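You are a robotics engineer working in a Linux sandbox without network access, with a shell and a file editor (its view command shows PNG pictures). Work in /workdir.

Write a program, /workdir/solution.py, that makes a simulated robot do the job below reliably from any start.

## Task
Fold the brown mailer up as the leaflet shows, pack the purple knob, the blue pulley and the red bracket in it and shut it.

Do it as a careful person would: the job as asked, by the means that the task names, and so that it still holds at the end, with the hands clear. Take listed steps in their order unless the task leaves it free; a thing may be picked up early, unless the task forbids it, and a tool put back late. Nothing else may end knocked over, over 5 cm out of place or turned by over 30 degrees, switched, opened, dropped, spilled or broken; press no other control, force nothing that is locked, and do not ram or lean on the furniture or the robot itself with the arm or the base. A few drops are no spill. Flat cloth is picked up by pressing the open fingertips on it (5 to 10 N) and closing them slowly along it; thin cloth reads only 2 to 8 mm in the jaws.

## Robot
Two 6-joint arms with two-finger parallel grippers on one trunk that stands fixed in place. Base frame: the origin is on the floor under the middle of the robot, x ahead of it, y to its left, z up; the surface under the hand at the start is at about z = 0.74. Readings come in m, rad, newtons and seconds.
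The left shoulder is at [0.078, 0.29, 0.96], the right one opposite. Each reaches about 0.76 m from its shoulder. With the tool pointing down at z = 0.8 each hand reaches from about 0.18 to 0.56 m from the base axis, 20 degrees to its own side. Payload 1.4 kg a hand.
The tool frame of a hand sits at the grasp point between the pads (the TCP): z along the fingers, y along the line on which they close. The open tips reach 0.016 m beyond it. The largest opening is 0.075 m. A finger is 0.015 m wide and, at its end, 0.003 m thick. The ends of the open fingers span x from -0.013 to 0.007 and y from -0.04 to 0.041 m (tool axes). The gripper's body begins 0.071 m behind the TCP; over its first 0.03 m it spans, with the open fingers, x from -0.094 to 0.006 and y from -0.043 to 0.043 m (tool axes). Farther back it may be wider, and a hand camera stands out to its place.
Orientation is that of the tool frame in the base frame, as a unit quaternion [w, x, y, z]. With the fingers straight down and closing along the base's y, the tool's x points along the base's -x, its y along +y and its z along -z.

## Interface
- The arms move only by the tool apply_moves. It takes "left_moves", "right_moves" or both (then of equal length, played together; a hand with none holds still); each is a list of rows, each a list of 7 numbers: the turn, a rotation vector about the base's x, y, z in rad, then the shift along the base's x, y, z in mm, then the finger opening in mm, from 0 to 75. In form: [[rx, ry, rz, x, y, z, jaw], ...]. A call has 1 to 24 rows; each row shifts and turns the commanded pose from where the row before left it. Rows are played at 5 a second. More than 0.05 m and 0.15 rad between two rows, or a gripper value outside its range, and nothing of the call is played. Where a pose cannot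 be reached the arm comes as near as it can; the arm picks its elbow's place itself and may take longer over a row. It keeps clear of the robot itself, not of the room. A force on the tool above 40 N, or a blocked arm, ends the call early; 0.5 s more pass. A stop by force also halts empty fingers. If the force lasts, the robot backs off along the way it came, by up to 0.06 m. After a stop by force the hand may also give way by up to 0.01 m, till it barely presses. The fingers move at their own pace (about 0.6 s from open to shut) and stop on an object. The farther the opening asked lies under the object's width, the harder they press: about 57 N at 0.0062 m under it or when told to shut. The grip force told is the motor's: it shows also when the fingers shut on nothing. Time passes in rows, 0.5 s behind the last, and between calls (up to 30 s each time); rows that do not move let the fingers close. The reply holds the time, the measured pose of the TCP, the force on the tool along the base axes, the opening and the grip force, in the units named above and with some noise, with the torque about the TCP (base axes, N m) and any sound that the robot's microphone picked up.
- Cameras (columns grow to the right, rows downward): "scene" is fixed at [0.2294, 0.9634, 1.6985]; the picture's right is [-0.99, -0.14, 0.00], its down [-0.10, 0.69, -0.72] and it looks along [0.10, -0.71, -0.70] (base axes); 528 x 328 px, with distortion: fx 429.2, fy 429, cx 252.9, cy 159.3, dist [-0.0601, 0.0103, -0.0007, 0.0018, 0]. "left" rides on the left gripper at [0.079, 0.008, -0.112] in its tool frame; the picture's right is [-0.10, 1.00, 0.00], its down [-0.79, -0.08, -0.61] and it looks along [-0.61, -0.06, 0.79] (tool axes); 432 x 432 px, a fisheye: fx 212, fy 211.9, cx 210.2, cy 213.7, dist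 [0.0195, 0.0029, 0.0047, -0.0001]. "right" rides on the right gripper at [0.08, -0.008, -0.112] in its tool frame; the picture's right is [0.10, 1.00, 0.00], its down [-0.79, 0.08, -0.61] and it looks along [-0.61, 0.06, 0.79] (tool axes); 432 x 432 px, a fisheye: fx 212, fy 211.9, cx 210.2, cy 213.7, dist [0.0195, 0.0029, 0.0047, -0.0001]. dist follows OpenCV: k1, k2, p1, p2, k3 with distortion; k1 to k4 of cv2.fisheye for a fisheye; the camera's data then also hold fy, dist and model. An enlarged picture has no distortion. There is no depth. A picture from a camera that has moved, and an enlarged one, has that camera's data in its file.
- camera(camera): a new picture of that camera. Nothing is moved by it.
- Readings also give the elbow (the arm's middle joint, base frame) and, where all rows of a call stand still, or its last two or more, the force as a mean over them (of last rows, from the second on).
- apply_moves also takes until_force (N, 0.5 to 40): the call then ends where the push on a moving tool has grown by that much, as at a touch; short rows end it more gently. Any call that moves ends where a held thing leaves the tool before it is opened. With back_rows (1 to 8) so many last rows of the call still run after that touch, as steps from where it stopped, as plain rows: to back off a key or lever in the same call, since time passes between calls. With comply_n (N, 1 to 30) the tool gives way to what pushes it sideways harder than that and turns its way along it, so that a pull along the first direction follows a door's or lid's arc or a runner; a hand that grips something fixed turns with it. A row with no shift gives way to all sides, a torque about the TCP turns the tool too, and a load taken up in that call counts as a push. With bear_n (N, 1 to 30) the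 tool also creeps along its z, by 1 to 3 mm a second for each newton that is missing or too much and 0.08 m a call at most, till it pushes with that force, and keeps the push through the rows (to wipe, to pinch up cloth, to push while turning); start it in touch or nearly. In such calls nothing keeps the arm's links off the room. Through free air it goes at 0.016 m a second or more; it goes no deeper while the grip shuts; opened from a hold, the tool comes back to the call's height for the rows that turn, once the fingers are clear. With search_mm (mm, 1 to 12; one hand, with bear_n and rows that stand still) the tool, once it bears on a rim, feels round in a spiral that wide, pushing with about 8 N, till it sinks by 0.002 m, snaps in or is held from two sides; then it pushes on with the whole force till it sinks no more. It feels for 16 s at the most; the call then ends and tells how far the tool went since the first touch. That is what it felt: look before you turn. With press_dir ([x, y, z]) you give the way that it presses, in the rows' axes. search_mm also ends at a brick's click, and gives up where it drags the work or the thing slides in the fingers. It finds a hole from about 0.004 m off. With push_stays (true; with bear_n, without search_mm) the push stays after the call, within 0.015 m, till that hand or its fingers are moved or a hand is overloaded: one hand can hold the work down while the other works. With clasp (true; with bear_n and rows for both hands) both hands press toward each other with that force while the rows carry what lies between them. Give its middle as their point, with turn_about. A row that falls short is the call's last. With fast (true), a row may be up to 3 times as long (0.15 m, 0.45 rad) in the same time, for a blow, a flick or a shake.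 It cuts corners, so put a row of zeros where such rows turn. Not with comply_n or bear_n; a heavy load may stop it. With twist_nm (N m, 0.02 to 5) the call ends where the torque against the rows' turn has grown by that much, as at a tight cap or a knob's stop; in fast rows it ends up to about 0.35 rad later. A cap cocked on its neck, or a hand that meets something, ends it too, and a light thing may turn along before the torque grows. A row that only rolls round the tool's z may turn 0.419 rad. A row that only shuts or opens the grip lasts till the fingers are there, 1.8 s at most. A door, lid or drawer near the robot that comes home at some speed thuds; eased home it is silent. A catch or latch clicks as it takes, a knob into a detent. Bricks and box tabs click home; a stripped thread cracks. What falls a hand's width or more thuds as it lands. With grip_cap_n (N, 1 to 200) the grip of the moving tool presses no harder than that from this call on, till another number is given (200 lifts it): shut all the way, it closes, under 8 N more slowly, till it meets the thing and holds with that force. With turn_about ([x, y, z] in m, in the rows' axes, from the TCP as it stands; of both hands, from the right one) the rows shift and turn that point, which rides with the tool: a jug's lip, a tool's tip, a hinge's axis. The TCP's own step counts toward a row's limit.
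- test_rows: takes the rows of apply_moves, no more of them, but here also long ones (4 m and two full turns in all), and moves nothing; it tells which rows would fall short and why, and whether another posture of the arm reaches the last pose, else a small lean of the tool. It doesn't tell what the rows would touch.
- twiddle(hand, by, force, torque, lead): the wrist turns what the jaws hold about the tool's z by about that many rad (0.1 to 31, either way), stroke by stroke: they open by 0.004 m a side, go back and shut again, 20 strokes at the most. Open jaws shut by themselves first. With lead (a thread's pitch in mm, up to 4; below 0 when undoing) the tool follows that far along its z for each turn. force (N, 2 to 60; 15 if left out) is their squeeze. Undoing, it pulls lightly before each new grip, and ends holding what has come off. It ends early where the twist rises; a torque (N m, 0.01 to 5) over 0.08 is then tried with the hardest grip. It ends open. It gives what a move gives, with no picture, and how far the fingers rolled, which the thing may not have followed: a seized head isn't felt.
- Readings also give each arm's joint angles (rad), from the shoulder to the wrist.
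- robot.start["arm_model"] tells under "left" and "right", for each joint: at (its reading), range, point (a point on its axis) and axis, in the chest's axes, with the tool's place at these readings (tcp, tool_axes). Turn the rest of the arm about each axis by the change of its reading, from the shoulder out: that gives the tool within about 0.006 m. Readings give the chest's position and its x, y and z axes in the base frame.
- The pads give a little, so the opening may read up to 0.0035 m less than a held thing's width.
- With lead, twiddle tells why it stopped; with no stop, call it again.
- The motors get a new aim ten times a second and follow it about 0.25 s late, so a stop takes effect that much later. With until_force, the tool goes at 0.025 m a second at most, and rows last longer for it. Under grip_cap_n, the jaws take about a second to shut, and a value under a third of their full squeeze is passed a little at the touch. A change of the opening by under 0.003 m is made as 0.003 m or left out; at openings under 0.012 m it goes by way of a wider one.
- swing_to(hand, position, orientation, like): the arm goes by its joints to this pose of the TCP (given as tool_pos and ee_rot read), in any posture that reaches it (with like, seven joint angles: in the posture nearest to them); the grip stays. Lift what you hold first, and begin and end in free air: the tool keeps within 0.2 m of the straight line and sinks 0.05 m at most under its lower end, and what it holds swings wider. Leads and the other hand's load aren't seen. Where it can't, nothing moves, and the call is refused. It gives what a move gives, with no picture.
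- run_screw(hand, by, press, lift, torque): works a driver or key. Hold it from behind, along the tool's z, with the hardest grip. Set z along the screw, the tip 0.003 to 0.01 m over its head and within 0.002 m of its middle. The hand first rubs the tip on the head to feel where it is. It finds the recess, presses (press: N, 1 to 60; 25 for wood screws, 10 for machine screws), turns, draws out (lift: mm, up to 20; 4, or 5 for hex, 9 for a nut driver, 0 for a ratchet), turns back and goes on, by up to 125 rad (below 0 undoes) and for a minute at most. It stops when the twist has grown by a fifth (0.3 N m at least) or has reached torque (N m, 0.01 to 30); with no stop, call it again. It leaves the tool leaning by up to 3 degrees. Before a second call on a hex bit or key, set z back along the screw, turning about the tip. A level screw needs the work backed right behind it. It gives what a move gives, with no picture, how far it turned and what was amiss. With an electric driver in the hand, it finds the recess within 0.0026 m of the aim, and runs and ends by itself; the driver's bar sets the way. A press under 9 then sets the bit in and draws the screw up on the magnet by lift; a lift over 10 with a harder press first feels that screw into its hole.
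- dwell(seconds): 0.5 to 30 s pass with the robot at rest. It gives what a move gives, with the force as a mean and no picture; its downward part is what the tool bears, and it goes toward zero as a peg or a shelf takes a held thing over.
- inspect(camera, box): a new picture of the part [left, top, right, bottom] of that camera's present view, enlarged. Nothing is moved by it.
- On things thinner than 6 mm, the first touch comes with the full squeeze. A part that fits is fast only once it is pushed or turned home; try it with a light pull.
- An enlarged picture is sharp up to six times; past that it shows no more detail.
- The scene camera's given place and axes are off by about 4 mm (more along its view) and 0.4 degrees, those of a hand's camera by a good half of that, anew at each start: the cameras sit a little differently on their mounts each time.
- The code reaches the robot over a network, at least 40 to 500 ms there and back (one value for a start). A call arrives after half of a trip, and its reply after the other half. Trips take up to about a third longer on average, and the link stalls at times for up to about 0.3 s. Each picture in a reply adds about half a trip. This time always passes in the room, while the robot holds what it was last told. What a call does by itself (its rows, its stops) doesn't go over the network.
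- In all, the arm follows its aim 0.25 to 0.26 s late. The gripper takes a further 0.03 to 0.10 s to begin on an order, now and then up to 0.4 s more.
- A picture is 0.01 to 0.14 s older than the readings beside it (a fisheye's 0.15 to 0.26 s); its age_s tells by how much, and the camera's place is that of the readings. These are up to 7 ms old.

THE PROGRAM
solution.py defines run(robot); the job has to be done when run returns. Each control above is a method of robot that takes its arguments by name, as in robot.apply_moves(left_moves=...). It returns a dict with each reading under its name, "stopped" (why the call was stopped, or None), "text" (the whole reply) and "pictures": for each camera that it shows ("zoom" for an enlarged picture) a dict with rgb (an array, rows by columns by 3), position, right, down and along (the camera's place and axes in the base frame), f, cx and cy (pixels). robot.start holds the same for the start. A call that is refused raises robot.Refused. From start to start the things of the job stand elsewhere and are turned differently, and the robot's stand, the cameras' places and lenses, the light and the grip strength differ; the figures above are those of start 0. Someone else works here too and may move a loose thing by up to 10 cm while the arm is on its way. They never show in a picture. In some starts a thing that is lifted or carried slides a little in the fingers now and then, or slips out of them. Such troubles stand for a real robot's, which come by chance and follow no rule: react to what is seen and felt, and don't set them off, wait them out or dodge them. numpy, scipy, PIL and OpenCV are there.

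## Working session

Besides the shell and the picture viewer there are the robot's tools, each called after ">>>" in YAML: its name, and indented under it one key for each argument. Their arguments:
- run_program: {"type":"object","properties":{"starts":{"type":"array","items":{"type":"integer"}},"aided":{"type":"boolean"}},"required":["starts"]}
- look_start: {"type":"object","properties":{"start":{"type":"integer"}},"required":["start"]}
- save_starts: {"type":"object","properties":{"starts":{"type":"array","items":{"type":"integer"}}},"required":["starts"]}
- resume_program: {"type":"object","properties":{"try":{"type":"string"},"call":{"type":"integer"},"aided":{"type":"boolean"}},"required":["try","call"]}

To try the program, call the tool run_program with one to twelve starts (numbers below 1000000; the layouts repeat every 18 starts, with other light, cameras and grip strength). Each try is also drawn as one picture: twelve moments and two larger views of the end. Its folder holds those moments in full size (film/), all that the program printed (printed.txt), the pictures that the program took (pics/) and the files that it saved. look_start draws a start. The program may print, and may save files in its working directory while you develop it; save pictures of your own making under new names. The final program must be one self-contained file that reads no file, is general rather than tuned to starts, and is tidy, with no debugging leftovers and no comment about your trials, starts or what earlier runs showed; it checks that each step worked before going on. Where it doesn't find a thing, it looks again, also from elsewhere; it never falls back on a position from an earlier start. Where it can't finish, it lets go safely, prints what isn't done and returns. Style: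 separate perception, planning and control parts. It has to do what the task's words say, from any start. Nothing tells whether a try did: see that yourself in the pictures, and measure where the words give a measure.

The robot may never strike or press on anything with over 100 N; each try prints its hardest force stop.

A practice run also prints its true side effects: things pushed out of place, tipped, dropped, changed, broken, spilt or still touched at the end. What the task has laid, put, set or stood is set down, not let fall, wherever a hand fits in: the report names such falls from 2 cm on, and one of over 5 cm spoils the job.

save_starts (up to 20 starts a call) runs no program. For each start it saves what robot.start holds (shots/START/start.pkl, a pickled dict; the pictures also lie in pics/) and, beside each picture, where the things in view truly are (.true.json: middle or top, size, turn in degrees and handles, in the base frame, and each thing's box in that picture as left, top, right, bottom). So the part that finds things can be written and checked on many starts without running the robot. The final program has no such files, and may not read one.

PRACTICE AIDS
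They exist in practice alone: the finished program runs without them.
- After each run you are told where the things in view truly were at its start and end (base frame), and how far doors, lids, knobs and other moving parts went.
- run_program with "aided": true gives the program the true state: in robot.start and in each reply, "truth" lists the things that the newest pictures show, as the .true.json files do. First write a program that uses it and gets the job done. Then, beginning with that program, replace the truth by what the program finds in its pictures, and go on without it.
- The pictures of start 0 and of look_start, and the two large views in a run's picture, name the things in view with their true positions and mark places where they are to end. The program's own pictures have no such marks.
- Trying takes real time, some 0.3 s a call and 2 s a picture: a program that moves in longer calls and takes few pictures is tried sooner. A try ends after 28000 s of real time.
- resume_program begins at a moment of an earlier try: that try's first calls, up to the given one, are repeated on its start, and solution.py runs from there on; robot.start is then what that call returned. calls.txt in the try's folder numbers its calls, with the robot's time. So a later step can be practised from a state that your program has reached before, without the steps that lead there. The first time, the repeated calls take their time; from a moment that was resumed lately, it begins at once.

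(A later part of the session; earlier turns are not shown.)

```bash
cd /workdir && sed -n 330,650p src/7_steps.py
```

```text
    def lifting(self):
        """The helper's aims that lift the flap's edge, the mailer at their end and the aim that holds it down again."""
        pose = self.bench.box.pose
        self.grip.refit(pose)
        return ([self.grip.aim(shift(z=z) @ pose, 88, step=20) for z in (0, 18, 35, 50)], Box(pose @ tilt(24), {"front": 64}),
                self.grip.aim(pose, 92, down(12)))

    def lean_of_back(self):
        """Pictures tell the lid's place better than the shares that its two creases have in it."""
        return self.bench.box["back"] + 0.6 * self.bench.box["lid"]

    def nudge_back(self, angle):
        bench, hand, reach = self.bench, self.hand, self.bench.reach(self.hand)

        def push(back, lid=0, force=0):
            return reach.pose(behind("lid", {"back": back, "lid": lid}, (195, 76), attitude(0, 0, 50)), push=(-force, 0, 0))

        first, last = push(self.lean_of_back() - 9), push(77)
        bench.move({hand: [reach.tip((10, 210, 120), attitude(0, 0, 50)), reach.beside(first, (0, 90, 0)), first]})
        bench.move({hand: [push(angle - 6, 0, 1), push(angle, 3, 1.5)]}, wait=4, back=angle, lid=0)
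        bench.move({hand: [push(angle - 3), last, reach.beside(last, (0, 95, 0))]})

    def square_walls(self):
        """The flap clears the wing only while the back wall leans back a little, and the ear only while it leans no more."""
        angle = 85
        for _ in range(4):
            self.nudge_back(angle)
            self.bench.look_out([self.hand])
            if self.lean_of_back() > 84.5:
                return
            angle += min(86.5 - self.lean_of_back(), 4)
        raise Setback("the back wall does not stay up")


class SecondSideWall(SideWall):
    """The helper holds the finished wall of the other side."""

    def __init__(self, bench, hand, place):
        super().__init__(bench, hand)
        self.place = place

    def hold_mailer(self):
        slide_by_wall(self.bench, self.helper, self.place)

    def lifting(self):
        pose, holding = self.bench.box.pose, self.helper.aim
        hinge = transform(pose, (0, 98.3 * self.helper.side, CARD / 2))
        rolls = [turn_about(hinge, self.hand.side * pose[:3, 0], angle) for angle in (0, 3, 6, 9)]
        return [holding.eased().but(pose=roll @ holding.pose) for roll in rolls], Box(rolls[-1] @ pose), holding

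    def square_walls(self):
        """The finished side holds them square."""


def take_front_wall(bench, hand, v):
    grip, pose, front = FrontGrip(hand, v), bench.box.pose, bench.box["front"]
    astride = grip.aim(pose, front, jaw=40)
    off = astride.backed_off(60, 30)
    bench.move({hand: [bench.reach(hand).beside(off, (0, 130, 40)), off, astride]})
    bench.move({hand: [astride.but(jaw=12), astride.but(jaw=0), astride.but(jaw=0), grip.aim(pose, front, down(10))]}, wait=2)
    bench.confirm_hold(hand, "front wall", ONE_CARD)


def take_side_wall(bench, hand):
    reach, turn = bench.reach(hand), attitude(0, -28)
    astride = reach.tip((-5, WALL_V, 24), turn, 40, step=14)
    bench.move({hand: [reach.tip((-40, 110, 130), turn, 40), reach.tip((-25, WALL_V, 85), turn, 40), astride,
                       astride.but(jaw=15), reach.tip((-5, WALL_V, 24), turn)]}, wait=3)
    bench.confirm_hold(hand, "side wall", DOUBLE_WALL)


def slide_by_wall(bench, hand, place):
    """Slides the box by its finished wall on this hand's side, and keeps it pressed down there."""
    helper = bench.other(hand)
    if not hand.hold:
        bench.look_out([hand])
        take_side_wall(bench, hand)
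    if helper.hold:
        bench.release(helper, 36, 60)
    start, grip = bench.box.pose, inverse(bench.box.pose) @ hand.aim.pose
    lookout = Reach(helper, start).pose(LOOKOUT, helper.aim.jaw, step=40)
    bench.move({helper: [lookout]})
    way = [shift(z=3) @ start, shift(z=3) @ place, place]
    bench.move({hand: [Aim(pose @ grip, step=16) for pose in way] + [Aim(place @ grip, push=down(10))],
                helper: [Reach(helper, place).pose(LOOKOUT, helper.aim.jaw, step=16)]}, pose=place)
    bench.look([helper])


class Porter:
    """Moves the parts: out of the way before the folding, and into the box after it."""

    GRIP_HEIGHT = 2

    def __init__(self, bench, layout):
        self.bench, self.layout = bench, layout

    def others(self, part):
        return [pose for name, pose in self.bench.parts.items() if name != part.name]

    def sight(self, part, hand, within):
        """Looks for a part round the place where it should be."""
        pose, overlap = find_part([self.bench.driver.picture(hand)], part, self.bench.parts[part.name][:3, 3], within)
        return pose if overlap > 0.5 else None

    def pick(self, part, box=None):
        """Takes the part from the table and returns the grasp."""
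        bench = self.bench
        for _ in range(4):
            believed = bench.parts[part.name]
            hand, room = self.layout.hand_for(believed), Room(bench.mat, self.others(part), box)
            grasp = room.best_grasp(hand, believed[:3, 3], grip_yaws(part, believed))[0]
            halfway, hover = grasp.way_from(hand.aim, believed[:3, 3], Room.HOVER, Room.OPENING, 40)
            bench.move({hand: [halfway, hover, grasp.aim(believed[:3, 3], 70, Room.OPENING)]}, wait=2)
            seen = self.sight(part, hand, 160)
            if seen is None:
                bench.move({hand: [hover]})
                bench.parts[part.name] = Survey(bench).search_part(part)
                continue
            bench.parts[part.name] = seen
            yaw = min(grip_yaws(part, seen), key=lambda option: abs(option - grasp.yaw))
            if np.linalg.norm((seen - believed)[:3, 3]) < 15 and abs(yaw - grasp.yaw) < 20:
                return self.grip(part, replace(grasp, yaw=yaw))
            bench.move({hand: [hover]})
        raise Setback(f"the {part.name} does not stay in one place")

    def grip(self, part, grasp):
        bench, hand, place = self.bench, grasp.hand, self.bench.parts[part.name][:3, 3]
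        astride = grasp.aim(place, self.GRIP_HEIGHT, Room.OPENING, step=8)
        bench.move({hand: [grasp.aim(place, 35, Room.OPENING), astride, astride, astride.but(jaw=0)]}, wait=3)
        bench.confirm_hold(hand, part.name, part.widths)
        return grasp

    def set_down(self, grasp, place, floor=0):
        """Lowers the held part until it stands, opens the jaws a little and leaves."""
        bench, hand = self.bench, grasp.hand
        height = floor + self.GRIP_HEIGHT
        bench.move({hand: [grasp.aim(place, height + 22, step=14), grasp.aim(place, height, step=6),
                           grasp.aim(place, height, push=down(4))]}, wait=1)
        opened = grasp.aim(place, height, hand.width + 9)
        hand.hold = None
        bench.move({hand: [opened.but(jaw=0), opened, opened, grasp.aim(place, 40, opened.jaw, step=12),
                           grasp.aim(place, Room.HOVER, opened.jaw)]}, wait=2)

    def clear_the_way(self):
        bench = self.bench
        for part in PARTS * 2:
            if self.layout.in_the_way(part, bench.parts[part.name]):
                self.put_aside(part)

    def put_aside(self, part):
        bench = self.bench
        grasp = self.pick(part)
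        origin = bench.parts[part.name]
        spot, setting = self.layout.waiting_place(grasp, origin[:3, 3], self.others(part))
        height = Room(bench.mat).carrying_height(origin[:3, 3], spot)
        lifted = grasp.aim(origin[:3, 3], height, step=14)
        bench.move({grasp.hand: [lifted] + setting.way_from(lifted, spot, height, step=20)})
        self.set_down(setting, spot)
        bench.parts[part.name] = on_table(*spot, heading(origin) + setting.yaw - grasp.yaw)
        seen = self.sight(part, grasp.hand, 160)
        bench.parts[part.name] = Survey(bench).search_part(part) if seen is None else seen

    def is_inside(self, part):
        u, v, _ = transform(inverse(self.bench.box.pose), self.bench.parts[part.name][:3, 3])
        return abs(u) < BACK_U and abs(v) < WING_V

    def pack(self, part):
        bench = self.bench
        bench.move({hand: [beside_box(hand, bench.box.pose, Room.OPENING)] for hand in bench.hands})
        grasp = self.pick(part, bench.box.pose)
        hand, helper, origin = grasp.hand, bench.other(grasp.hand), bench.parts[part.name][:3, 3]
        bench.move({hand: [grasp.aim(origin, Room.HOVER, step=14), beside_box(hand, bench.box.pose)]})
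        bench.look_out([helper])
        placing = Grasp(hand, heading(bench.box.pose), Room.PACKING_LEAN)
        slot, before_slot = (transform(bench.box.pose, (*part.slot, 0) + np.array(offset)) for offset in ((0, 0, 0), (-8, 0, 0)))
        bench.move({helper: [beside_box(helper, bench.box.pose, Room.OPENING)]})
        bench.move({hand: [placing.aim(before_slot, 80, step=20)]})
        self.set_down(placing, slot, CARD)
        bench.parts[part.name] = on_table(*slot[:2])
        seen = self.sight(part, hand, 80)
        bench.move({hand: [beside_box(hand, bench.box.pose, hand.aim.jaw)]})
        bench.parts[part.name] = Survey(bench).search_part(part) if seen is None else seen
        if not self.is_inside(part):
            raise Setback(f"the {part.name} did not land in the box")


class Lid:
    """Bends the tuck flap and the wings in and shuts the lid with the tuck flap held back."""

    def __init__(self, bench, hand):
        self.bench, self.hand, self.helper = bench, hand, bench.other(hand)
        self.bent = set()

    def stance(self):
        return {crease: self.bench.box[crease] for crease in ("back", "lid")}

    def hold_lid(self):
        bench, hand, reach = self.bench, self.hand, self.bench.reach(self.hand)
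        turn = square_attitude(86, 0, 48)
        tool = make_pose(turn, transform(panel_pose("lid", self.stance()), [LID_U + 85, 66, CARD / 2]) - turn @ PAD_MIDDLE)
        astride = reach.pose(tool, 50, step=20)
        off = astride.backed_off(75)
        bench.move({hand: [reach.beside(off, (-70, 40, 0)), reach.beside(off, (0, 25, 0)), astride]})
        bench.move({hand: [astride.but(jaw=12), astride.but(jaw=0), astride.but(jaw=0), reach.pose(tool, push=down(7))]}, wait=2)
        bench.confirm_hold(hand, "lid", ONE_CARD)

    def bend(self, hand, aims, **options):
        """Moves one hand while the other, which holds the box, pushes against it."""
        holder = self.bench.other(hand)
        self.bench.move({hand: aims, holder: [holder.aim.but(push=holder.aim.push + 0.8 * (hand.aim.push - aim.push)) for aim in aims]},
                        **options)

    def bend_tuck(self, hand):
        bench, reach = self.bench, self.bench.reach(hand)

        def push(angle, force=0, jaw=50, gap=0):
            folds = {**self.stance(), "tuck": angle}
            turn = square_attitude(np.interp(angle, [0, 90], [80, 74]), np.interp(angle, [0, 20, 50], [10, 8, 0]),
                                   np.interp(angle, [0, 40, 90, 130], [40, 34, 20, 18]))
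            tool = behind("tuck", folds, (TUCK_U + 44, 18), turn, jaw, 1, gap)
            return reach.pose(tool, jaw, force * panel_pose("tuck", folds)[:3, 2], 12)

        first, last = push(0, gap=14), push(70)
        bench.move({hand: [reach.beside(first, (-90, 110, 30)), reach.beside(first, (0, 110, 30)), first.but(step=25)]})
        self.bend(hand, [push(0), push(8, 4.5), push(18, 6), push(30, 6), push(44, 6), push(58, 6), push(72, 6), push(86, 5.5),
                         push(100, 5), push(114, 4.5, 44), push(126, 4, 38)], wait=2, tuck=126)
        bench.driver.dwell(6)
        self.bend(hand, [push(110, 2, 44), push(90, 1), last, reach.beside(last, (0, 90, 20))], tuck=76)

    def bend_wing(self, hand):
        bench, reach = self.bench, self.bench.reach(hand)

        def push(angle, force=0, jaw=60, gap=0):
            folds = {**self.stance(), "wing": angle}
            turn = square_attitude(84, np.interp(angle, [90, 150], [-2, -9]), np.interp(angle, [90, 150], [54, 56]))
            lever = np.interp(angle, [0, 18, 44, 72, 120, 138], [38, 36, 32, 30, 30, 34])
            tool = behind("wing", folds, (LID_U + 56, WING_V + lever), turn, jaw, 1, gap)
            return reach.pose(tool, jaw, force * panel_pose("wing", folds)[:3, 2], 12)

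        first, last = push(0, gap=14), push(90)
        bench.move({hand: [reach.beside(first, (-10, 50, 40)), reach.beside(first, (0, 40, 20)), first.but(step=25)]})
        self.bend(hand, [push(0), push(8, 2.8), push(18, 4), push(30, 4.2), push(44, 4.4), push(58, 4.4), push(72, 4.4), push(86, 4.2),
                         push(103, 3.8), push(120, 3.4, 50), push(138, 2, 36), push(150, 1, 26), push(160, 0, 18)],
                  wait=2, **hand.own_folds(wing=160))
        bench.driver.dwell(6)
        self.bend(hand, [push(140, 1, 34), push(115, 1, 50), last, reach.beside(last, (0, 40, 15))], **hand.own_folds(wing=94))

    def bend_in(self, hand, flap, bend, view, enough):
        """Bends a flap until a look shows that it stays in."""
        bench = self.bench
        for _ in range(3):
            bend(hand)
            bench.look_out([hand])
            if view is not LOOKOUT:
                bench.expect(**{flap: bench.box[flap]})
                bench.look_out([hand], view)
                bench.move({hand: [bench.reach(hand).pose(LOOKOUT, hand.aim.jaw, step=40)]})
            if bench.box[flap] > enough:
                self.bent.add(flap)
                return
        raise Setback(f"a flap of the lid does not stay bent on the {hand.name} side")

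    def bend_flaps(self):
        """The lid can be held only beside a wing that is still flat; after that the front wall is held."""
        bench, hand, helper = self.bench, self.hand, self.helper
        bench.look_out(bench.hands)
        if "tuck" not in self.bent:
            self.hold_lid()
            bench.look([helper])
            self.bend_in(helper, "tuck", self.bend_tuck, LOOKOUT, 55)
        for bender in (helper, hand):
            holder = bench.other(bender)
            if bender.own("wing") not in self.bent:
                if not holder.hold:
                    take_front_wall(bench, holder, 30)
                self.bend_in(bender, bender.own("wing"), self.bend_wing, PAST_WING, 84)
                bench.release(holder, 50, 75 if holder.hold.thing == "lid" else 50)
                bench.look_out(bench.hands)

    def shut(self):
        bench, hand = self.bench, self.helper
        reach, back, lid, tuck = bench.reach(hand), bench.box["back"], bench.box["lid"], bench.box["tuck"]

        def cage(lid_angle, tuck_angle, lean, depth, force=0, jaw=None):
            tool, jaw = cage_pose(back, lid_angle, tuck_angle, lean, depth, jaw)
            return reach.pose(tool, jaw, down(force), 10)

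        def on_lid(lid_angle, force=0, jaw=62, lean=0, gap=0):
            tool = behind("lid", {"back": back, "lid": lid_angle}, (LID_U + 84, -10), square_attitude(-90, lean, 26), jaw, 1, gap)
            return reach.pose(tool, jaw, down(force), 8)

        def force(lid_angle):
            """A crease that has been bent before yields lightly as far as it was bent."""
            return np.interp(lid_angle, [14, 60], [7, 3]) * (1 if lid < 8 else ramp(lid_angle, lid, 2.2 * lid))

        first = cage(lid, tuck, 0, 24, jaw=32)
        bench.move({self.hand: [bench.reach(self.hand).pose(viewing((-110, 380, 220), (20, 0, 80)), step=40)],
                    hand: [reach.beside(first, (-110, 60, 20)), reach.beside(first, (-60, 10, 35)), reach.beside(first, (0, 0, 25))]})
        bench.move({hand: [first, cage(lid + 2, 105, 0, 25, force(lid + 2), 30), cage(lid + 5, 132, 0, 30, force(lid + 5))]}, tuck=140)
        closing = [cage(angle, 132, lean, 30, force(angle)) for angle, lean
                   in ((14, 0), (24, -2), (36, -8), (48, -16), (60, -24), (70, -30), (76, -33)) if angle > min(lid + 5, 70)]
        bench.move({hand: closing}, wait=2, lid=72)
        if hand.tip_error()[2] > 12:
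            bench.move({hand: [aim.eased() for aim in closing[::-1]] + [first, reach.beside(first, (0, 0, 25))]}, lid=20, tuck=85)
            self.bent -= {"wing", "wing_r"}
            raise Setback("a wing has met the top of its wall")
        bench.move({hand: [on_lid(76, 3, 50, -18), on_lid(77, 4)]}, tuck=100)
        bench.move({hand: [on_lid(83, 5), on_lid(90, 6), on_lid(91, 14)]}, lid=91, tuck=92)
        bench.driver.dwell(10)
        bench.move({hand: [on_lid(91), on_lid(91, gap=50)]})
        bench.look_out(bench.hands)
        if bench.box["lid"] < 82:
            raise Setback("the lid does not stay shut")

    def close(self):
        self.bend_flaps()
        self.shut()
```

```bash
cd /workdir && cat src/6_bench.py src/9_job.py
```

```text
# ======================================================================================
# The bench: looking and moving with a belief of where things are
# ======================================================================================

LOOKOUT = viewing((-110, 260, 260), (20, 0, 80))
PAST_WING = viewing((-120, 50, 300), (30, 75, 90))
ONE_CARD = (1.3, 4.0)
DOUBLE_WALL = (6.5, 10.5)


class Bench:
    """The robot at its work, and what it believes of the mailer and the parts."""

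    def __init__(self, robot):
        self.driver = Driver(robot)
        self.hands = self.driver.hands
        self.box = Box(on_table(325, 50))
        self.parts = {}
        self.mat = TableMap()
        self.unsure, self.settled = set(), set()

    def other(self, hand):
        return self.hands[hand.side > 0]

    def reach(self, hand):
        return Reach(hand, self.box.pose)

    def move(self, aims, wait=0, pose=None, grip=FULL_GRIP, **folds):
        """Moves the hands; the mailer is expected to take this pose and these folds."""
        self.unsure.update(folds)
        self.driver.move(aims, wait, grip)
        self.expect(pose, **folds)

    def expect(self, pose=None, **folds):
        self.box = Box(self.box.pose if pose is None else pose, {**self.box.folds, **folds})
        self.unsure.update(folds)

    def settle(self, **folds):
        """These creases are locked and need no more looking at."""
        self.expect(**folds)
        self.settled.update(folds)

    def expect_rest(self):
        """With no hand on the card, no crease stays folded past a right angle."""
        self.expect(**{crease: min(angle, 90) for crease, angle in self.box.folds.items() if crease not in self.settled})

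    def confirm_hold(self, hand, thing, widths):
        if not widths[0] < hand.width < widths[1]:
            raise Setback(f"the {hand.name} hand missed the {thing}: it closed to {hand.width:.1f} mm")
        hand.hold = Hold(thing, hand.width, hand.tool()[2, 3] if thing in self.parts else None)

    def release(self, hand, jaw=30, distance=60):
        hand.hold = None
        opened = hand.aim.eased().but(jaw=jaw)
        self.move({hand: [hand.aim.eased(), opened, opened, opened.backed_off(distance)]})

    def withdraw(self):
        """Lowers what the hands hold to the table, lets go and draws both hands back."""
        def drop(hand):
            if hand.hold is None:
                return 0
            if hand.hold.height:
                return hand.aim.pose[2, 3] - hand.hold.height
            return min(transform(self.box.pose, (u, 0, 0))[2] for u in (-BACK_U, BACK_U)) - TABLE

        lowered = {hand: Aim(shift(z=-max(0, drop(hand))) @ hand.aim.pose, hand.aim.jaw, step=10) for hand in self.hands}
        opened = {hand: aim.but(jaw=np.clip(hand.width + 12, 30, 75)) for hand, aim in lowered.items()}
        holders = [hand for hand in self.hands if hand.hold]
        for hand in holders:
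            hand.hold = None
        for group in ([hand for hand in self.hands if hand not in holders], holders):
            if group:
                self.move({hand: [lowered[hand], opened[hand], opened[hand], opened[hand].backed_off(70)] for hand in group})

    def look(self, hands, spread=ON_TABLE):
        """Takes pictures from where these hands are and fits the mailer to them."""
        pictures = [self.driver.picture(hand) for hand in hands]
        guess = self.box.placed(laid_flat(self.box.pose)) if spread == ON_TABLE else self.box
        creases = [crease for crease in PANELS if crease in guess.folds and crease not in self.settled]
        sighting = refit_box(pictures, guess, spread, creases, [crease for crease in creases if crease in self.unsure])
        if not convincing(sighting):
            raise Setback("the mailer is not to be made out")
        self.box, self.unsure = sighting.box, set()
        if spread == ON_TABLE:
            self.box = self.box.placed(laid_flat(self.box.pose))
        return pictures

    def look_out(self, hands, view=LOOKOUT):
        """Looks at the mailer from above its sides."""
        self.move({hand: [Reach(hand, laid_flat(self.box.pose)).pose(view, hand.aim.jaw, step=40)] for hand in hands}, wait=1)
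        for hand in hands:
            if hand.astray or np.linalg.norm(hand.tip_error()) > 8:
                self.driver.restate(hand)
        return self.look(hands)


class Survey:
    """Finds the flat mailer and the parts, and calibrates both arms on the mailer's outline."""

    # The TCP's place over the mailer and the tool's attitude.
    VIEWS = (((20, 120, 120), (-10, 0, 25)), ((10, 135, 110), (-90, -10, 0)), ((30, 135, 130), (-60, -8, 44)),
             ((20, 110, 130), (-30, 8, 0)), ((50, 130, 135), (0, -25, 6)), ((20, 170, 160), (80, 0, 45)))
    FIRST_REACHES = (28, 24, 20, 16, 11, 7, 5, 3, 3)

    def __init__(self, bench):
        self.bench = bench
        self.pictures = []

    def calibrate(self):
        bench, driver = self.bench, self.bench.driver
        self.find_blank()
        x, y = bench.box.pose[:2, 3]
        centre = on_table(max(330, x + 30), np.clip(y, -60, 100))
        for hand in bench.hands:
            hand.arm.sightings.clear()
        self.pictures, misses = [], {}
        bench.move({hand: [Reach(hand, centre).pose(make_pose(TOOL_DOWN, (0, 170, 210)), 75, step=40)] for hand in bench.hands})
        for place, angles in self.VIEWS:
            bench.move({hand: [Reach(hand, centre).pose(make_pose(attitude(*angles), place), 75, step=40)] for hand in bench.hands},
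                       wait=2)
            for hand in bench.hands:
                picture = driver.picture(hand)
                seen = self.sight_blank(picture, (60, 60, 16))
                if seen:
                    picture.pose = bench.box.pose @ inverse(seen.pose) @ picture.pose
                    misses[hand] = hand.learn(picture.pose)
                    self.pictures.append(picture)
        for hand in bench.hands:
            if len(misses.get(hand, [])) > 4 and misses[hand].max() > 6:
                misses[hand] = hand.arm.forget_worst()
            if len(misses.get(hand, [])) < 4 or misses[hand].max() > 6:
                raise Setback("the pictures of the flat mailer disagree")
        for picture in self.pictures:
            bench.mat.mark_bare_mat(picture)
        for polygon in OUTLINE.polygons(bench.box):
            bench.mat.mark_hull(polygon, grow=1)

    def sight_blank(self, picture, spans):
        """The flat mailer where a hand's picture shows it, or None."""
        for searched in (False, True):
            guess = search_box([picture], self.bench.box, spans, (30, 30, 16)) if searched else self.bench.box
            sighting = fit_box([picture], guess, UNCALIBRATED, reaches=self.FIRST_REACHES)
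            if sighting.hits >= 75 and sighting.agreement >= 0.72:
                return sighting.box
        return None

    def find_blank(self):
        """The scene camera places the mailer best, where a hand's camera bears it out."""
        bench, spans = self.bench, (150, 300, 48)
        bench.box = Box(on_table(325, 50))
        scene = bench.driver.scene_picture()
        from_scene = fit_box([scene], search_box([scene], bench.box, spans, (30, 30, 16)), reaches=(12, 8, 5, 3, 3))
        from_hand = next(filter(None, (self.sight_blank(bench.driver.picture(hand), spans) for hand in bench.hands)), None)
        if convincing(from_scene) and (not from_hand or np.linalg.norm((from_hand.pose - from_scene.box.pose)[:3, 3]) < 70):
            bench.box = Box(laid_flat(from_scene.box.pose))
        elif from_hand:
            bench.box = Box(laid_flat(from_hand.pose))
        else:
            raise Setback("the flat mailer is not in sight")

    def find_parts(self):
        for part in PARTS:
            pose, overlap = find_part(self.pictures, part)
            self.bench.parts[part.name] = pose if overlap > 0.55 else self.search_part(part)
            self.bench.mat.mark_hull(transform(self.bench.parts[part.name], part.hull), grow=2)

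    def search_part(self, part):
        """Looks over the table from one place after another."""
        bench = self.bench
        for x, y, yaw in ((330, 230, 0), (330, 330, 40), (300, 200, -50), (260, 330, 70)):
            bench.move({hand: [Reach(hand, on_table(0, 0)).pose(make_pose(attitude(yaw), (x, y, 250)), 75, step=40)]
                        for hand in bench.hands})
            pose, overlap = find_part([bench.driver.picture(hand) for hand in bench.hands], part)
            if overlap > 0.55:
                return pose
        raise Setback(f"the {part.name} is not in sight")


# ======================================================================================
# The job
# ======================================================================================


class Job:
    """Does the steps in their order and tries a step again after a setback."""

    ATTEMPTS = 4

    def __init__(self, robot):
        self.bench = Bench(robot)
        self.layout = self.long_walls = self.side_walls = self.lid = None
        self.done = 0

    def steps(self):
        return [("finding the mailer and the parts", self.survey), ("making room", self.make_room),
                ("folding the back wall", self.back_wall), ("folding the front wall", self.front_wall),
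                ("folding the first side", self.first_side), ("folding the second side", self.second_side),
                ("packing the parts", self.pack), ("shutting the lid", self.shut)]

    def survey(self):
        survey = Survey(self.bench)
        survey.calibrate()
        survey.find_parts()

    def make_room(self):
        bench = self.bench
        self.layout = Layout(bench.hands, bench.mat, bench.box.pose)
        self.long_walls = LongWalls(bench, self.layout.leader, self.layout.first)
        self.side_walls = FirstSideWall(bench, self.layout.leader), SecondSideWall(bench, self.layout.follower, self.layout.second)
        self.lid = Lid(bench, self.layout.leader)
        bench.move({hand: [Reach(hand, self.layout.packing).tip((-30, 230, 150), attitude(0, -20), step=40)] for hand in bench.hands})
        Porter(bench, self.layout).clear_the_way()

    def back_wall(self):
        if self.bench.box["back"] < 25 and not near(self.bench.box.pose, self.layout.start, 25, 10):
            self.make_room()
        self.long_walls.bring_to_place()
        self.long_walls.crease_back()

    def front_wall(self):
        self.long_walls.fold_front()

    def first_side(self):
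        self.side_walls[0].fold()

    def second_side(self):
        self.side_walls[1].fold()
        self.bench.settle(front=90, back=90)

    def pack(self):
        bench, porter = self.bench, Porter(self.bench, self.layout)
        if self.layout.leader.hold:
            slide_by_wall(bench, self.layout.leader, self.layout.packing)
            bench.release(self.layout.leader)
        bench.look_out(bench.hands)
        for part in PARTS:
            if not porter.is_inside(part):
                porter.pack(part)

    def shut(self):
        self.lid.close()

    def recover(self):
        """Sets down what is held, takes both hands out of the way and looks at the mailer anew."""
        try:
            self.bench.withdraw()
            if self.done:
                self.bench.expect_rest()
                self.bench.look_out(self.bench.hands)
        except (Setback, self.bench.driver.robot.Refused) as trouble:
            print(f"While recovering: {trouble}")

    def attempt(self, name, step):
        for _ in range(self.ATTEMPTS):
            try:
                step()
                return True
            except (Setback, self.bench.driver.robot.Refused) as trouble:
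                print(f"While {name}: {trouble}")
                self.recover()
        return False

    def run(self):
        steps = self.steps()
        while self.done < len(steps) and self.attempt(*steps[self.done]):
            self.done += 1
        if self.done < len(steps):
            print("Not done:", "; ".join(name for name, _ in steps[self.done:]))


def run(robot):
    Job(robot).run()
```

```bash
cd /workdir && cat src/5_planning.py
```

```text
# ======================================================================================
# Planning
# ======================================================================================

PAD_MIDDLE = np.array([-1.5, 0, TIP])


def attitude(yaw, lean_u=0, lean_v=0):
    """The tool pointing down with the blade's back at this yaw, its body then leaned toward u and v."""
    return rotation(np.radians([-lean_v, lean_u, 0])) @ rot_z(yaw) @ TOOL_DOWN


def square_attitude(yaw, lean_u=0, lean_v=0):
    """Like attitude, but at a yaw of 90 the pads stay parallel to the creases that run along v."""
    return rot_y(lean_u) @ rot_x(-lean_v) @ rot_z(yaw) @ TOOL_DOWN


def tip_pose(point, turn, jaw=0, finger=0):
    """The tool with one fingertip (0: the middle of both) over a point, its lowest corner at the point's height."""
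    tip = PAD_MIDDLE + [0, finger * jaw / 2, 0]
    sides = (tip[1], tip[1] + 2.5 * finger) if finger else (-jaw / 2 - 2.5, jaw / 2 + 2.5)
    place = point - turn @ tip
    place[2] = point[2] - min((turn @ [x, y, TIP])[2] for x in (-7, 4) for y in sides)
    return make_pose(turn, place)


def behind(panel, folds, spot, turn, jaw=0, finger=0, gap=0):
    """The tool whose finger touches a panel's outer face, with the fingertip over a spot of the panel."""
    frame = panel_pose(panel, folds)
    tool = make_pose(turn, transform(frame, [*spot, 0]) - turn @ (PAD_MIDDLE + [0, finger * jaw / 2, 0]))
    points = transform(inverse(frame) @ tool, finger_points(jaw, finger))
    depth = points[in_polygon(points, PANELS[panel].outline), 2].max()
    return shift(*(-(depth + gap) * frame[:3, 2])) @ tool


def tilt(angle):
    """The box frame with its front raised about the back crease."""
    return turn_about((BACK_U, 0, CARD / 2), (0, 1, 0), angle)


def viewing(camera, target):
    """The tool whose camera stands at one point and sees another, clear of its own fingers."""
    line = np.subtract(target, camera)
    lean = np.degrees(np.arctan2(np.hypot(line[0], line[1]), -line[2])) - 8
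    turn = rot_z(np.degrees(np.arctan2(line[1], line[0]))) @ attitude(0, -lean)
    return make_pose(turn, camera - turn @ [79, 0, -112])


class Reach:
    """Makes aims for one hand from poses in a frame, as the left hand sees it."""

    def __init__(self, hand, frame):
        self.mirror = np.eye(4) if hand.side > 0 else MIRROR
        self.frame = frame @ self.mirror

    def vector(self, vector):
        return self.frame[:3, :3] @ np.asarray(vector, float)

    def local(self, pose):
        return inverse(self.frame) @ pose @ self.mirror

    def pose(self, tool, jaw=0, push=NO_PUSH, step=14):
        return Aim(self.frame @ tool @ self.mirror, jaw, self.vector(push), step)

    def tip(self, point, turn, jaw=0, finger=0, push=NO_PUSH, step=30):
        return self.pose(tip_pose(point, turn, jaw, finger), jaw, push, step)

    def beside(self, aim, offset, step=30):
        return Aim(shift(*self.vector(offset)) @ aim.pose, aim.jaw, step=step)


class WingGrip:
    """The poses of a hand that pinches the lid's wing and so steers the lid and the back wall.

    The pads turn on the card as the wall comes up: 'twist' is the tool's turn about them.
    """

    PAD = np.array([-3, 0, 5.0])

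    def __init__(self, hand):
        self.hand = hand
        self.along, self.aside = 182.0, 0.0

    def tool(self, back, wing, twist, lid=0):
        turn = rot_x(-90) @ rot_y(twist) @ TOOL_DOWN
        grip = make_pose(turn, [self.along, 120, CARD / 2] - turn @ self.PAD)
        return shift(y=self.aside) @ panel_pose("wing", {"back": back, "lid": lid, "wing": wing}) @ grip

    def aim(self, frame, back, wing, twist, lid=0, push=NO_PUSH, jaw=0, step=14):
        return Reach(self.hand, frame).pose(self.tool(back, wing, twist, lid), jaw, push, step)

    def pry(self, frame, v, z, push=NO_PUSH, step=30):
        """The outer finger's pad at the flat wing's edge."""
        return Reach(self.hand, frame).tip((197, v, z), attitude(0, -18, 8), 46, 1, push, step)

    def fork(self, frame, v, z, push=NO_PUSH, step=8):
        """The open jaws round the wing's raised edge; the place is that of the lower fingertip."""
        turn = self.tool(0, 35, self.first_twist(frame))[:3, :3]
        return Reach(self.hand, frame).pose(make_pose(turn, [185, v, z] - turn @ (PAD_MIDDLE + [0, 25, 0])), 50, push, step)

    def pinch(self, frame):
        return self.aim(frame, 0, 35, self.first_twist(frame))

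    def raising(self, room, frames, back, wing=None, lid=0):
        """The aims for this angle of the back wall in each frame, with one twist that the arm can keep in all."""
        wing = np.interp(back, [20, 45, 60, 75, 98], [35, 30, 25, 18, 10]) if wing is None else wing
        wanted = np.interp(back, [20, 45, 55, 75, 98], [-14, -5, 10, 18, 22])
        best, best_merit = None, -np.inf
        for twist in sorted(range(-35, 51, 5), key=lambda option: abs(option - wanted)):
            if 10 - 0.4 * abs(twist - wanted) > best_merit:
                aims = [self.aim(frame, back, wing, twist, lid) for frame in frames]
                merit = min(room.margin(self.hand, aims), 10) - 0.4 * abs(twist - wanted)
                if merit > best_merit:
                    best, best_merit = aims, merit
        return best

    def first_twist(self, frame):
        """The wrist cannot point the fingers back at the robot."""
        return -14 + np.clip(self.hand.side * heading(frame) + 5, -20, 0)

    def refit(self, frame, back, wing):
        """Takes over where the pads truly sit, given the folds that the hand was sent to make."""
        true = transform(Reach(self.hand, frame).local(self.hand.tool()), self.PAD)
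        planned = transform(self.tool(back, wing, 0), self.PAD)
        radii = [np.hypot(point[0] - BACK_U, point[2] - CARD / 2) for point in (true, planned)]
        self.along += np.clip(radii[0] - radii[1], -6, 6)
        self.aside += np.clip(true[1] - planned[1], -12, 12)


class FrontGrip:
    """The poses of a hand that pinches the front wall."""

    SPOT = 70

    def __init__(self, hand, v=SPOT):
        self.hand = hand
        turn = rot_y(-90) @ square_attitude(-90, 0, 22)
        self.grip = make_pose(turn, [-92, v, CARD / 2] - turn @ PAD_MIDDLE)

    def aim(self, frame, front, push=NO_PUSH, jaw=0, step=14):
        return Reach(self.hand, frame).pose(panel_pose("front", {"front": front}) @ self.grip, jaw, push, step)

    def refit(self, frame):
        """Takes over where the pads truly sit; returns the wall's angle, which is that of the pads."""
        tool = Reach(self.hand, frame).local(self.hand.tool())
        front = np.degrees(np.arctan2(tool[0, 1], tool[2, 1]))
        self.grip = inverse(panel_pose("front", {"front": front})) @ tool
        return front


def curl_pose(outer, top, inner, lean_v, jaw=0, gap=None):
    """The tool whose inner finger leads the inner wall round, and its opening.

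    With a gap, the jaws open until the other finger stands that far off the outer wall.
    """
    folds = {"outer": outer, "top": top, "inner": inner}
    turn = attitude(0, np.interp(outer + top, [60, 135], [-12, -24]), lean_v)
    for _ in range(1 if gap is None else 4):
        tool = behind("inner", folds, (-22, INNER_V + 42), turn, jaw, -1)
        if gap is not None:
            points = transform(tool, finger_points(jaw, 1))
            low = points[points[:, 2] < max(60, points[:, 2].min() + 1)]
            jaw = float(np.clip(jaw + (99.7 + gap - low[:, 1].min()) / cosd(lean_v), 0, 74))
    return tool, jaw


def cage_pose(back, lid, tuck, lean_u, depth, jaw=None):
    """The tool with one fingertip on the tuck flap, so far from its crease, and the other finger on the lid."""
    folds = {"back": back, "lid": lid, "tuck": tuck}
    turn = square_attitude(-90, lean_u, 26)
    across = turn[:, 1] * np.sign(turn[0, 1])
    fingertip = transform(panel_pose("tuck", folds), [TUCK_U + depth, -10, 0])
    if jaw is None:
        frame = panel_pose("lid", folds)
        to_corner = transform(frame, [240, -10, 0]) - fingertip
        jaw = float(np.clip(max(to_corner @ frame[:3, 2] / (across @ frame[:3, 2]), to_corner @ across), 8, 74))
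    return make_pose(turn, fingertip + across * jaw / 2 - turn @ PAD_MIDDLE), jaw


def pressing(hand, frame, u, v, turn, force):
    """The aims above a spot of the mailer, close over it, on it and pressing it; the attitude is in base axes."""
    reach = Reach(hand, shift(*transform(Reach(hand, frame).frame, (u, v, 0))))
    return [reach.tip((0, 0, 30), turn), reach.tip((0, 0, 9), turn, step=11), reach.tip((0, 0, CARD), turn, step=3.5),
            reach.tip((0, 0, CARD), turn, push=down(force))]


def pressing_lid(hand, frame):
    return pressing(hand, frame, 165, 24, attitude(0, -18, 22), 19)


def pressing_floor(hand, frame):
    """The way of holding the floor down that fits between the trunk and the rising lid."""
    return pressing(hand, frame, max(-30, 268 - frame[0, 3]), 0, attitude(-90, -12, 30), 13)


@dataclass(frozen=True)
class Grasp:
    """How a hand stands on a part: its yaw in base axes and its lean toward its camera."""
    hand: Hand
    yaw: float
    lean: float

    def aim(self, place, height, jaw=0, push=NO_PUSH, step=30):
        turn = rot_z(self.yaw) @ attitude(0, -self.lean)
        return Aim(tip_pose(np.r_[place[:2], TABLE + height], turn), jaw, np.array(push), step)

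    def way_from(self, start, place, height, jaw=0, step=30):
        """The aims that lead over a place, turning the way round that the wrist can go."""
        halfway = replace(self, yaw=(heading(start.pose) + self.yaw) / 2)
        return [halfway.aim((transform(start.pose, PAD_MIDDLE) + np.r_[place[:2], 0]) / 2, height, jaw, step=step),
                self.aim(place, height, jaw, step=step)]


class Room:
    """What the arms keep clear of: the trunk, all that is not bare mat, loose parts and the open box."""

    TRUNK_FRONT, TRUNK_TOP = 160, 850
    BOX_BLOCKS = (((0, 0, 0), (66, 102, 62)), ((72, 0, 0), (24, 138, 235)))
    PACKING_LEAN, OPENING, HOVER = 28, 64, 105

    def __init__(self, mat, parts=(), box=None):
        self.mat, self.parts, self.box = mat, list(parts), box

    def clearance(self, points):
        height, on_mat = points[:, 2] - TABLE, self.mat.depth(points)
        gaps = [np.maximum(on_mat, height - np.clip(70 - 0.8 * on_mat, 70, 150)),
                np.linalg.norm(np.maximum(points[:, ::2] - [self.TRUNK_FRONT, self.TRUNK_TOP], 0), axis=1) - 30]
        gaps += [np.maximum(np.linalg.norm(points[:, :2] - part[:2, 3], axis=1) - PART_RADIUS, height - PART_HEIGHT)
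                 for part in self.parts]
        if self.box is not None:
            local = transform(inverse(self.box), points)
            gaps += [(np.abs(local - middle) - half).max(1) for middle, half in self.BOX_BLOCKS]
        return np.min(gaps, 0)

    def margin(self, hand, aims):
        """The least room in mm that the arm has at these aims; a degree to a joint's limit counts as 3 mm."""
        joints, margins = np.radians([20, 20, 90, 40, 90, 0]), []
        low, high = hand.kinematics.limits.T
        for aim in aims:
            joints, miss, lean = hand.arm.solve(aim.pose, joints)
            spare = np.degrees(np.minimum(joints - low, high - joints) - Arm.LIMIT_MARGIN).min()
            axes = hand.kinematics.chain(joints)[1]
            margins += [3 * (spare - lean) - 20 * miss, self.clearance(transform(aim.pose, hand_points(aim.jaw))).min(),
                        self.clearance(np.linspace(axes[2], axes[3], 6)).min() - 35]
        return min(margins)

    def best_grasp(self, hand, place, yaws, leans=(28, 14, 38, 0)):
        """The grasp nearest to the one that packing needs that has room enough, and its margin."""
        def awkwardness(grasp):
            return 0.3 * abs(grasp.lean - self.PACKING_LEAN) + 0.04 * abs(grasp.yaw)

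        best, best_margin, best_merit = None, 0, -np.inf
        for grasp in sorted((Grasp(hand, yaw, lean) for yaw in yaws for lean in leans), key=awkwardness):
            if 16 - awkwardness(grasp) <= best_merit:
                break
            aims = [grasp.aim(place, height, self.OPENING) for height in (2, self.HOVER)]
            if self.box is not None:
                aims += [aims[1].towards(beside_box(hand, self.box), share) for share in (0.3, 0.6)]
            margin = self.margin(hand, aims)
            if min(margin, 16) - awkwardness(grasp) > best_merit:
                best, best_margin, best_merit = grasp, margin, min(margin, 16) - awkwardness(grasp)
        return best, best_margin

    def carrying_height(self, start, end):
        way = np.c_[np.linspace(start[:2], end[:2], 12), np.full(12, TABLE + 40)]
        return 40 if self.mat.depth(way).min() > 35 else 100


def beside_box(hand, frame, jaw=0):
    return Reach(hand, frame).tip((-25, 245, Room.HOVER), attitude(0, -Room.PACKING_LEAN), jaw)


ANY_YAW = range(-100, 101, 20)


def grip_yaws(part, pose):
    if part.grip_yaws is None:
        return ANY_YAW
    return [(heading(pose) + yaw + 180) % 360 - 180 for yaw in part.grip_yaws]


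class Layout:
    """Which hand leads, where the mailer lies for each side and for packing, and where the parts can wait."""

    FOLDING_X, PACKING_X = 395, 372
    FLAPS = prism([(u, side * v) for u, v in ((-120, 152), (-58, 222), (58, 222), (120, 152)) for side in (1, -1)], 0, 0)
    HAND_ROOM = prism(itertools.product((-130, 120), (0, 275)), 0, 0)

    def __init__(self, hands, mat, start):
        self.hands, self.mat, self.start, self.blank = hands, mat, start, TableMap()
        for polygon in OUTLINE.polygons(Box(start)):
            self.blank.mark_hull(polygon)
        self.leader, self.follower = max(itertools.permutations(hands), key=lambda pair: self.lead_margin(*pair, start))
        self.first, self.second = (self.folding_place(hand) for hand in (self.leader, self.follower))
        self.packing = on_table(self.PACKING_X, np.clip((self.first + self.second)[1, 3] / 2, -50, 50))
        self.busy = TableMap()
        for before, after in ((start, self.first), (self.first, self.second), (self.second, self.packing)):
            for share in np.linspace(0.1, 1, 10):
                self.busy.mark_hull(transform(blend(before, after, share), self.FLAPS))
        for hand, place in ((self.leader, self.first), (self.follower, self.second)):
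            self.busy.mark_hull(transform(Reach(hand, place).frame, self.HAND_ROOM))
        points = np.vstack([transform(aim.pose, hand_points(aim.jaw)) for aim in self.wing_aims(self.leader, start)])
        self.busy.mark_hull(points[points[:, 2] < TABLE + PART_HEIGHT + 10])

    @staticmethod
    def wing_aims(hand, start):
        grip = WingGrip(hand)
        return [grip.pry(start, 146, 0), grip.fork(start, 150, 30), grip.fork(start, 143, 2), grip.pinch(start),
                grip.aim(start, 75, 18, 20)]

    def lead_margin(self, hand, helper, start):
        room = Room(self.mat)
        return min(room.margin(hand, self.wing_aims(hand, start)),
                   room.margin(helper, pressing_lid(helper, start)[:1] + pressing_floor(helper, start)[:2]) + 10)

    def folding_place(self, hand):
        """Near the robot's middle, with bare mat under both flaps and under the hand that folds one."""
        needed = np.array([(u, hand.side * v) for u in range(-90, 91, 15) for v in range(-240, 351, 10)])

        def cost(y):
            return np.mean(self.mat.depth(needed + (self.FOLDING_X, y)) < 5) + (y / 1000) ** 2

        return on_table(self.FOLDING_X, min(range(-120, 121, 5), key=cost))

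    def hand_for(self, pose):
        return self.hands[int(pose[1, 3] < self.packing[1, 3])]

    def in_the_way(self, part, pose):
        later = Room(self.mat, box=self.packing)
        return (self.busy.depth(pose[:3, 3]) > -PART_RADIUS
                or later.best_grasp(self.hand_for(pose), pose[:3, 3], grip_yaws(part, pose))[1] < 0)

    def waiting_place(self, grasp, origin, others):
        """A free place near by, out of the way, where the part can be taken again; and how to set it down there."""
        hand, spots = grasp.hand, TableMap.CELLS[::2, ::2].reshape(-1, 2)
        reach = np.linalg.norm(spots - hand.kinematics.points[0, :2], axis=1)
        spots = spots[(reach < 590) & (spots[:, 0] > 210) & (hand.side * (spots[:, 1] - self.packing[1, 3]) > 170)]
        free = np.min([self.mat.depth(spots), -self.busy.depth(spots), -self.blank.depth(spots)]
                      + [np.linalg.norm(spots - other[:2, 3], axis=1) - 45 for other in others], 0) - PART_RADIUS
        merits = np.minimum(free, 15) - np.linalg.norm(spots - origin[:2], axis=1) / 40
        later, options = Room(self.mat, others, self.packing), []
        for index in np.argsort(-merits)[:40]:
            setting, margin = later.best_grasp(hand, spots[index], ANY_YAW, (grasp.lean,))
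            options.append((min(margin, free[index]), spots[index], setting))
            if options[-1][0] > 10:
                break
        return max(options, key=lambda option: option[0])[1:]
```

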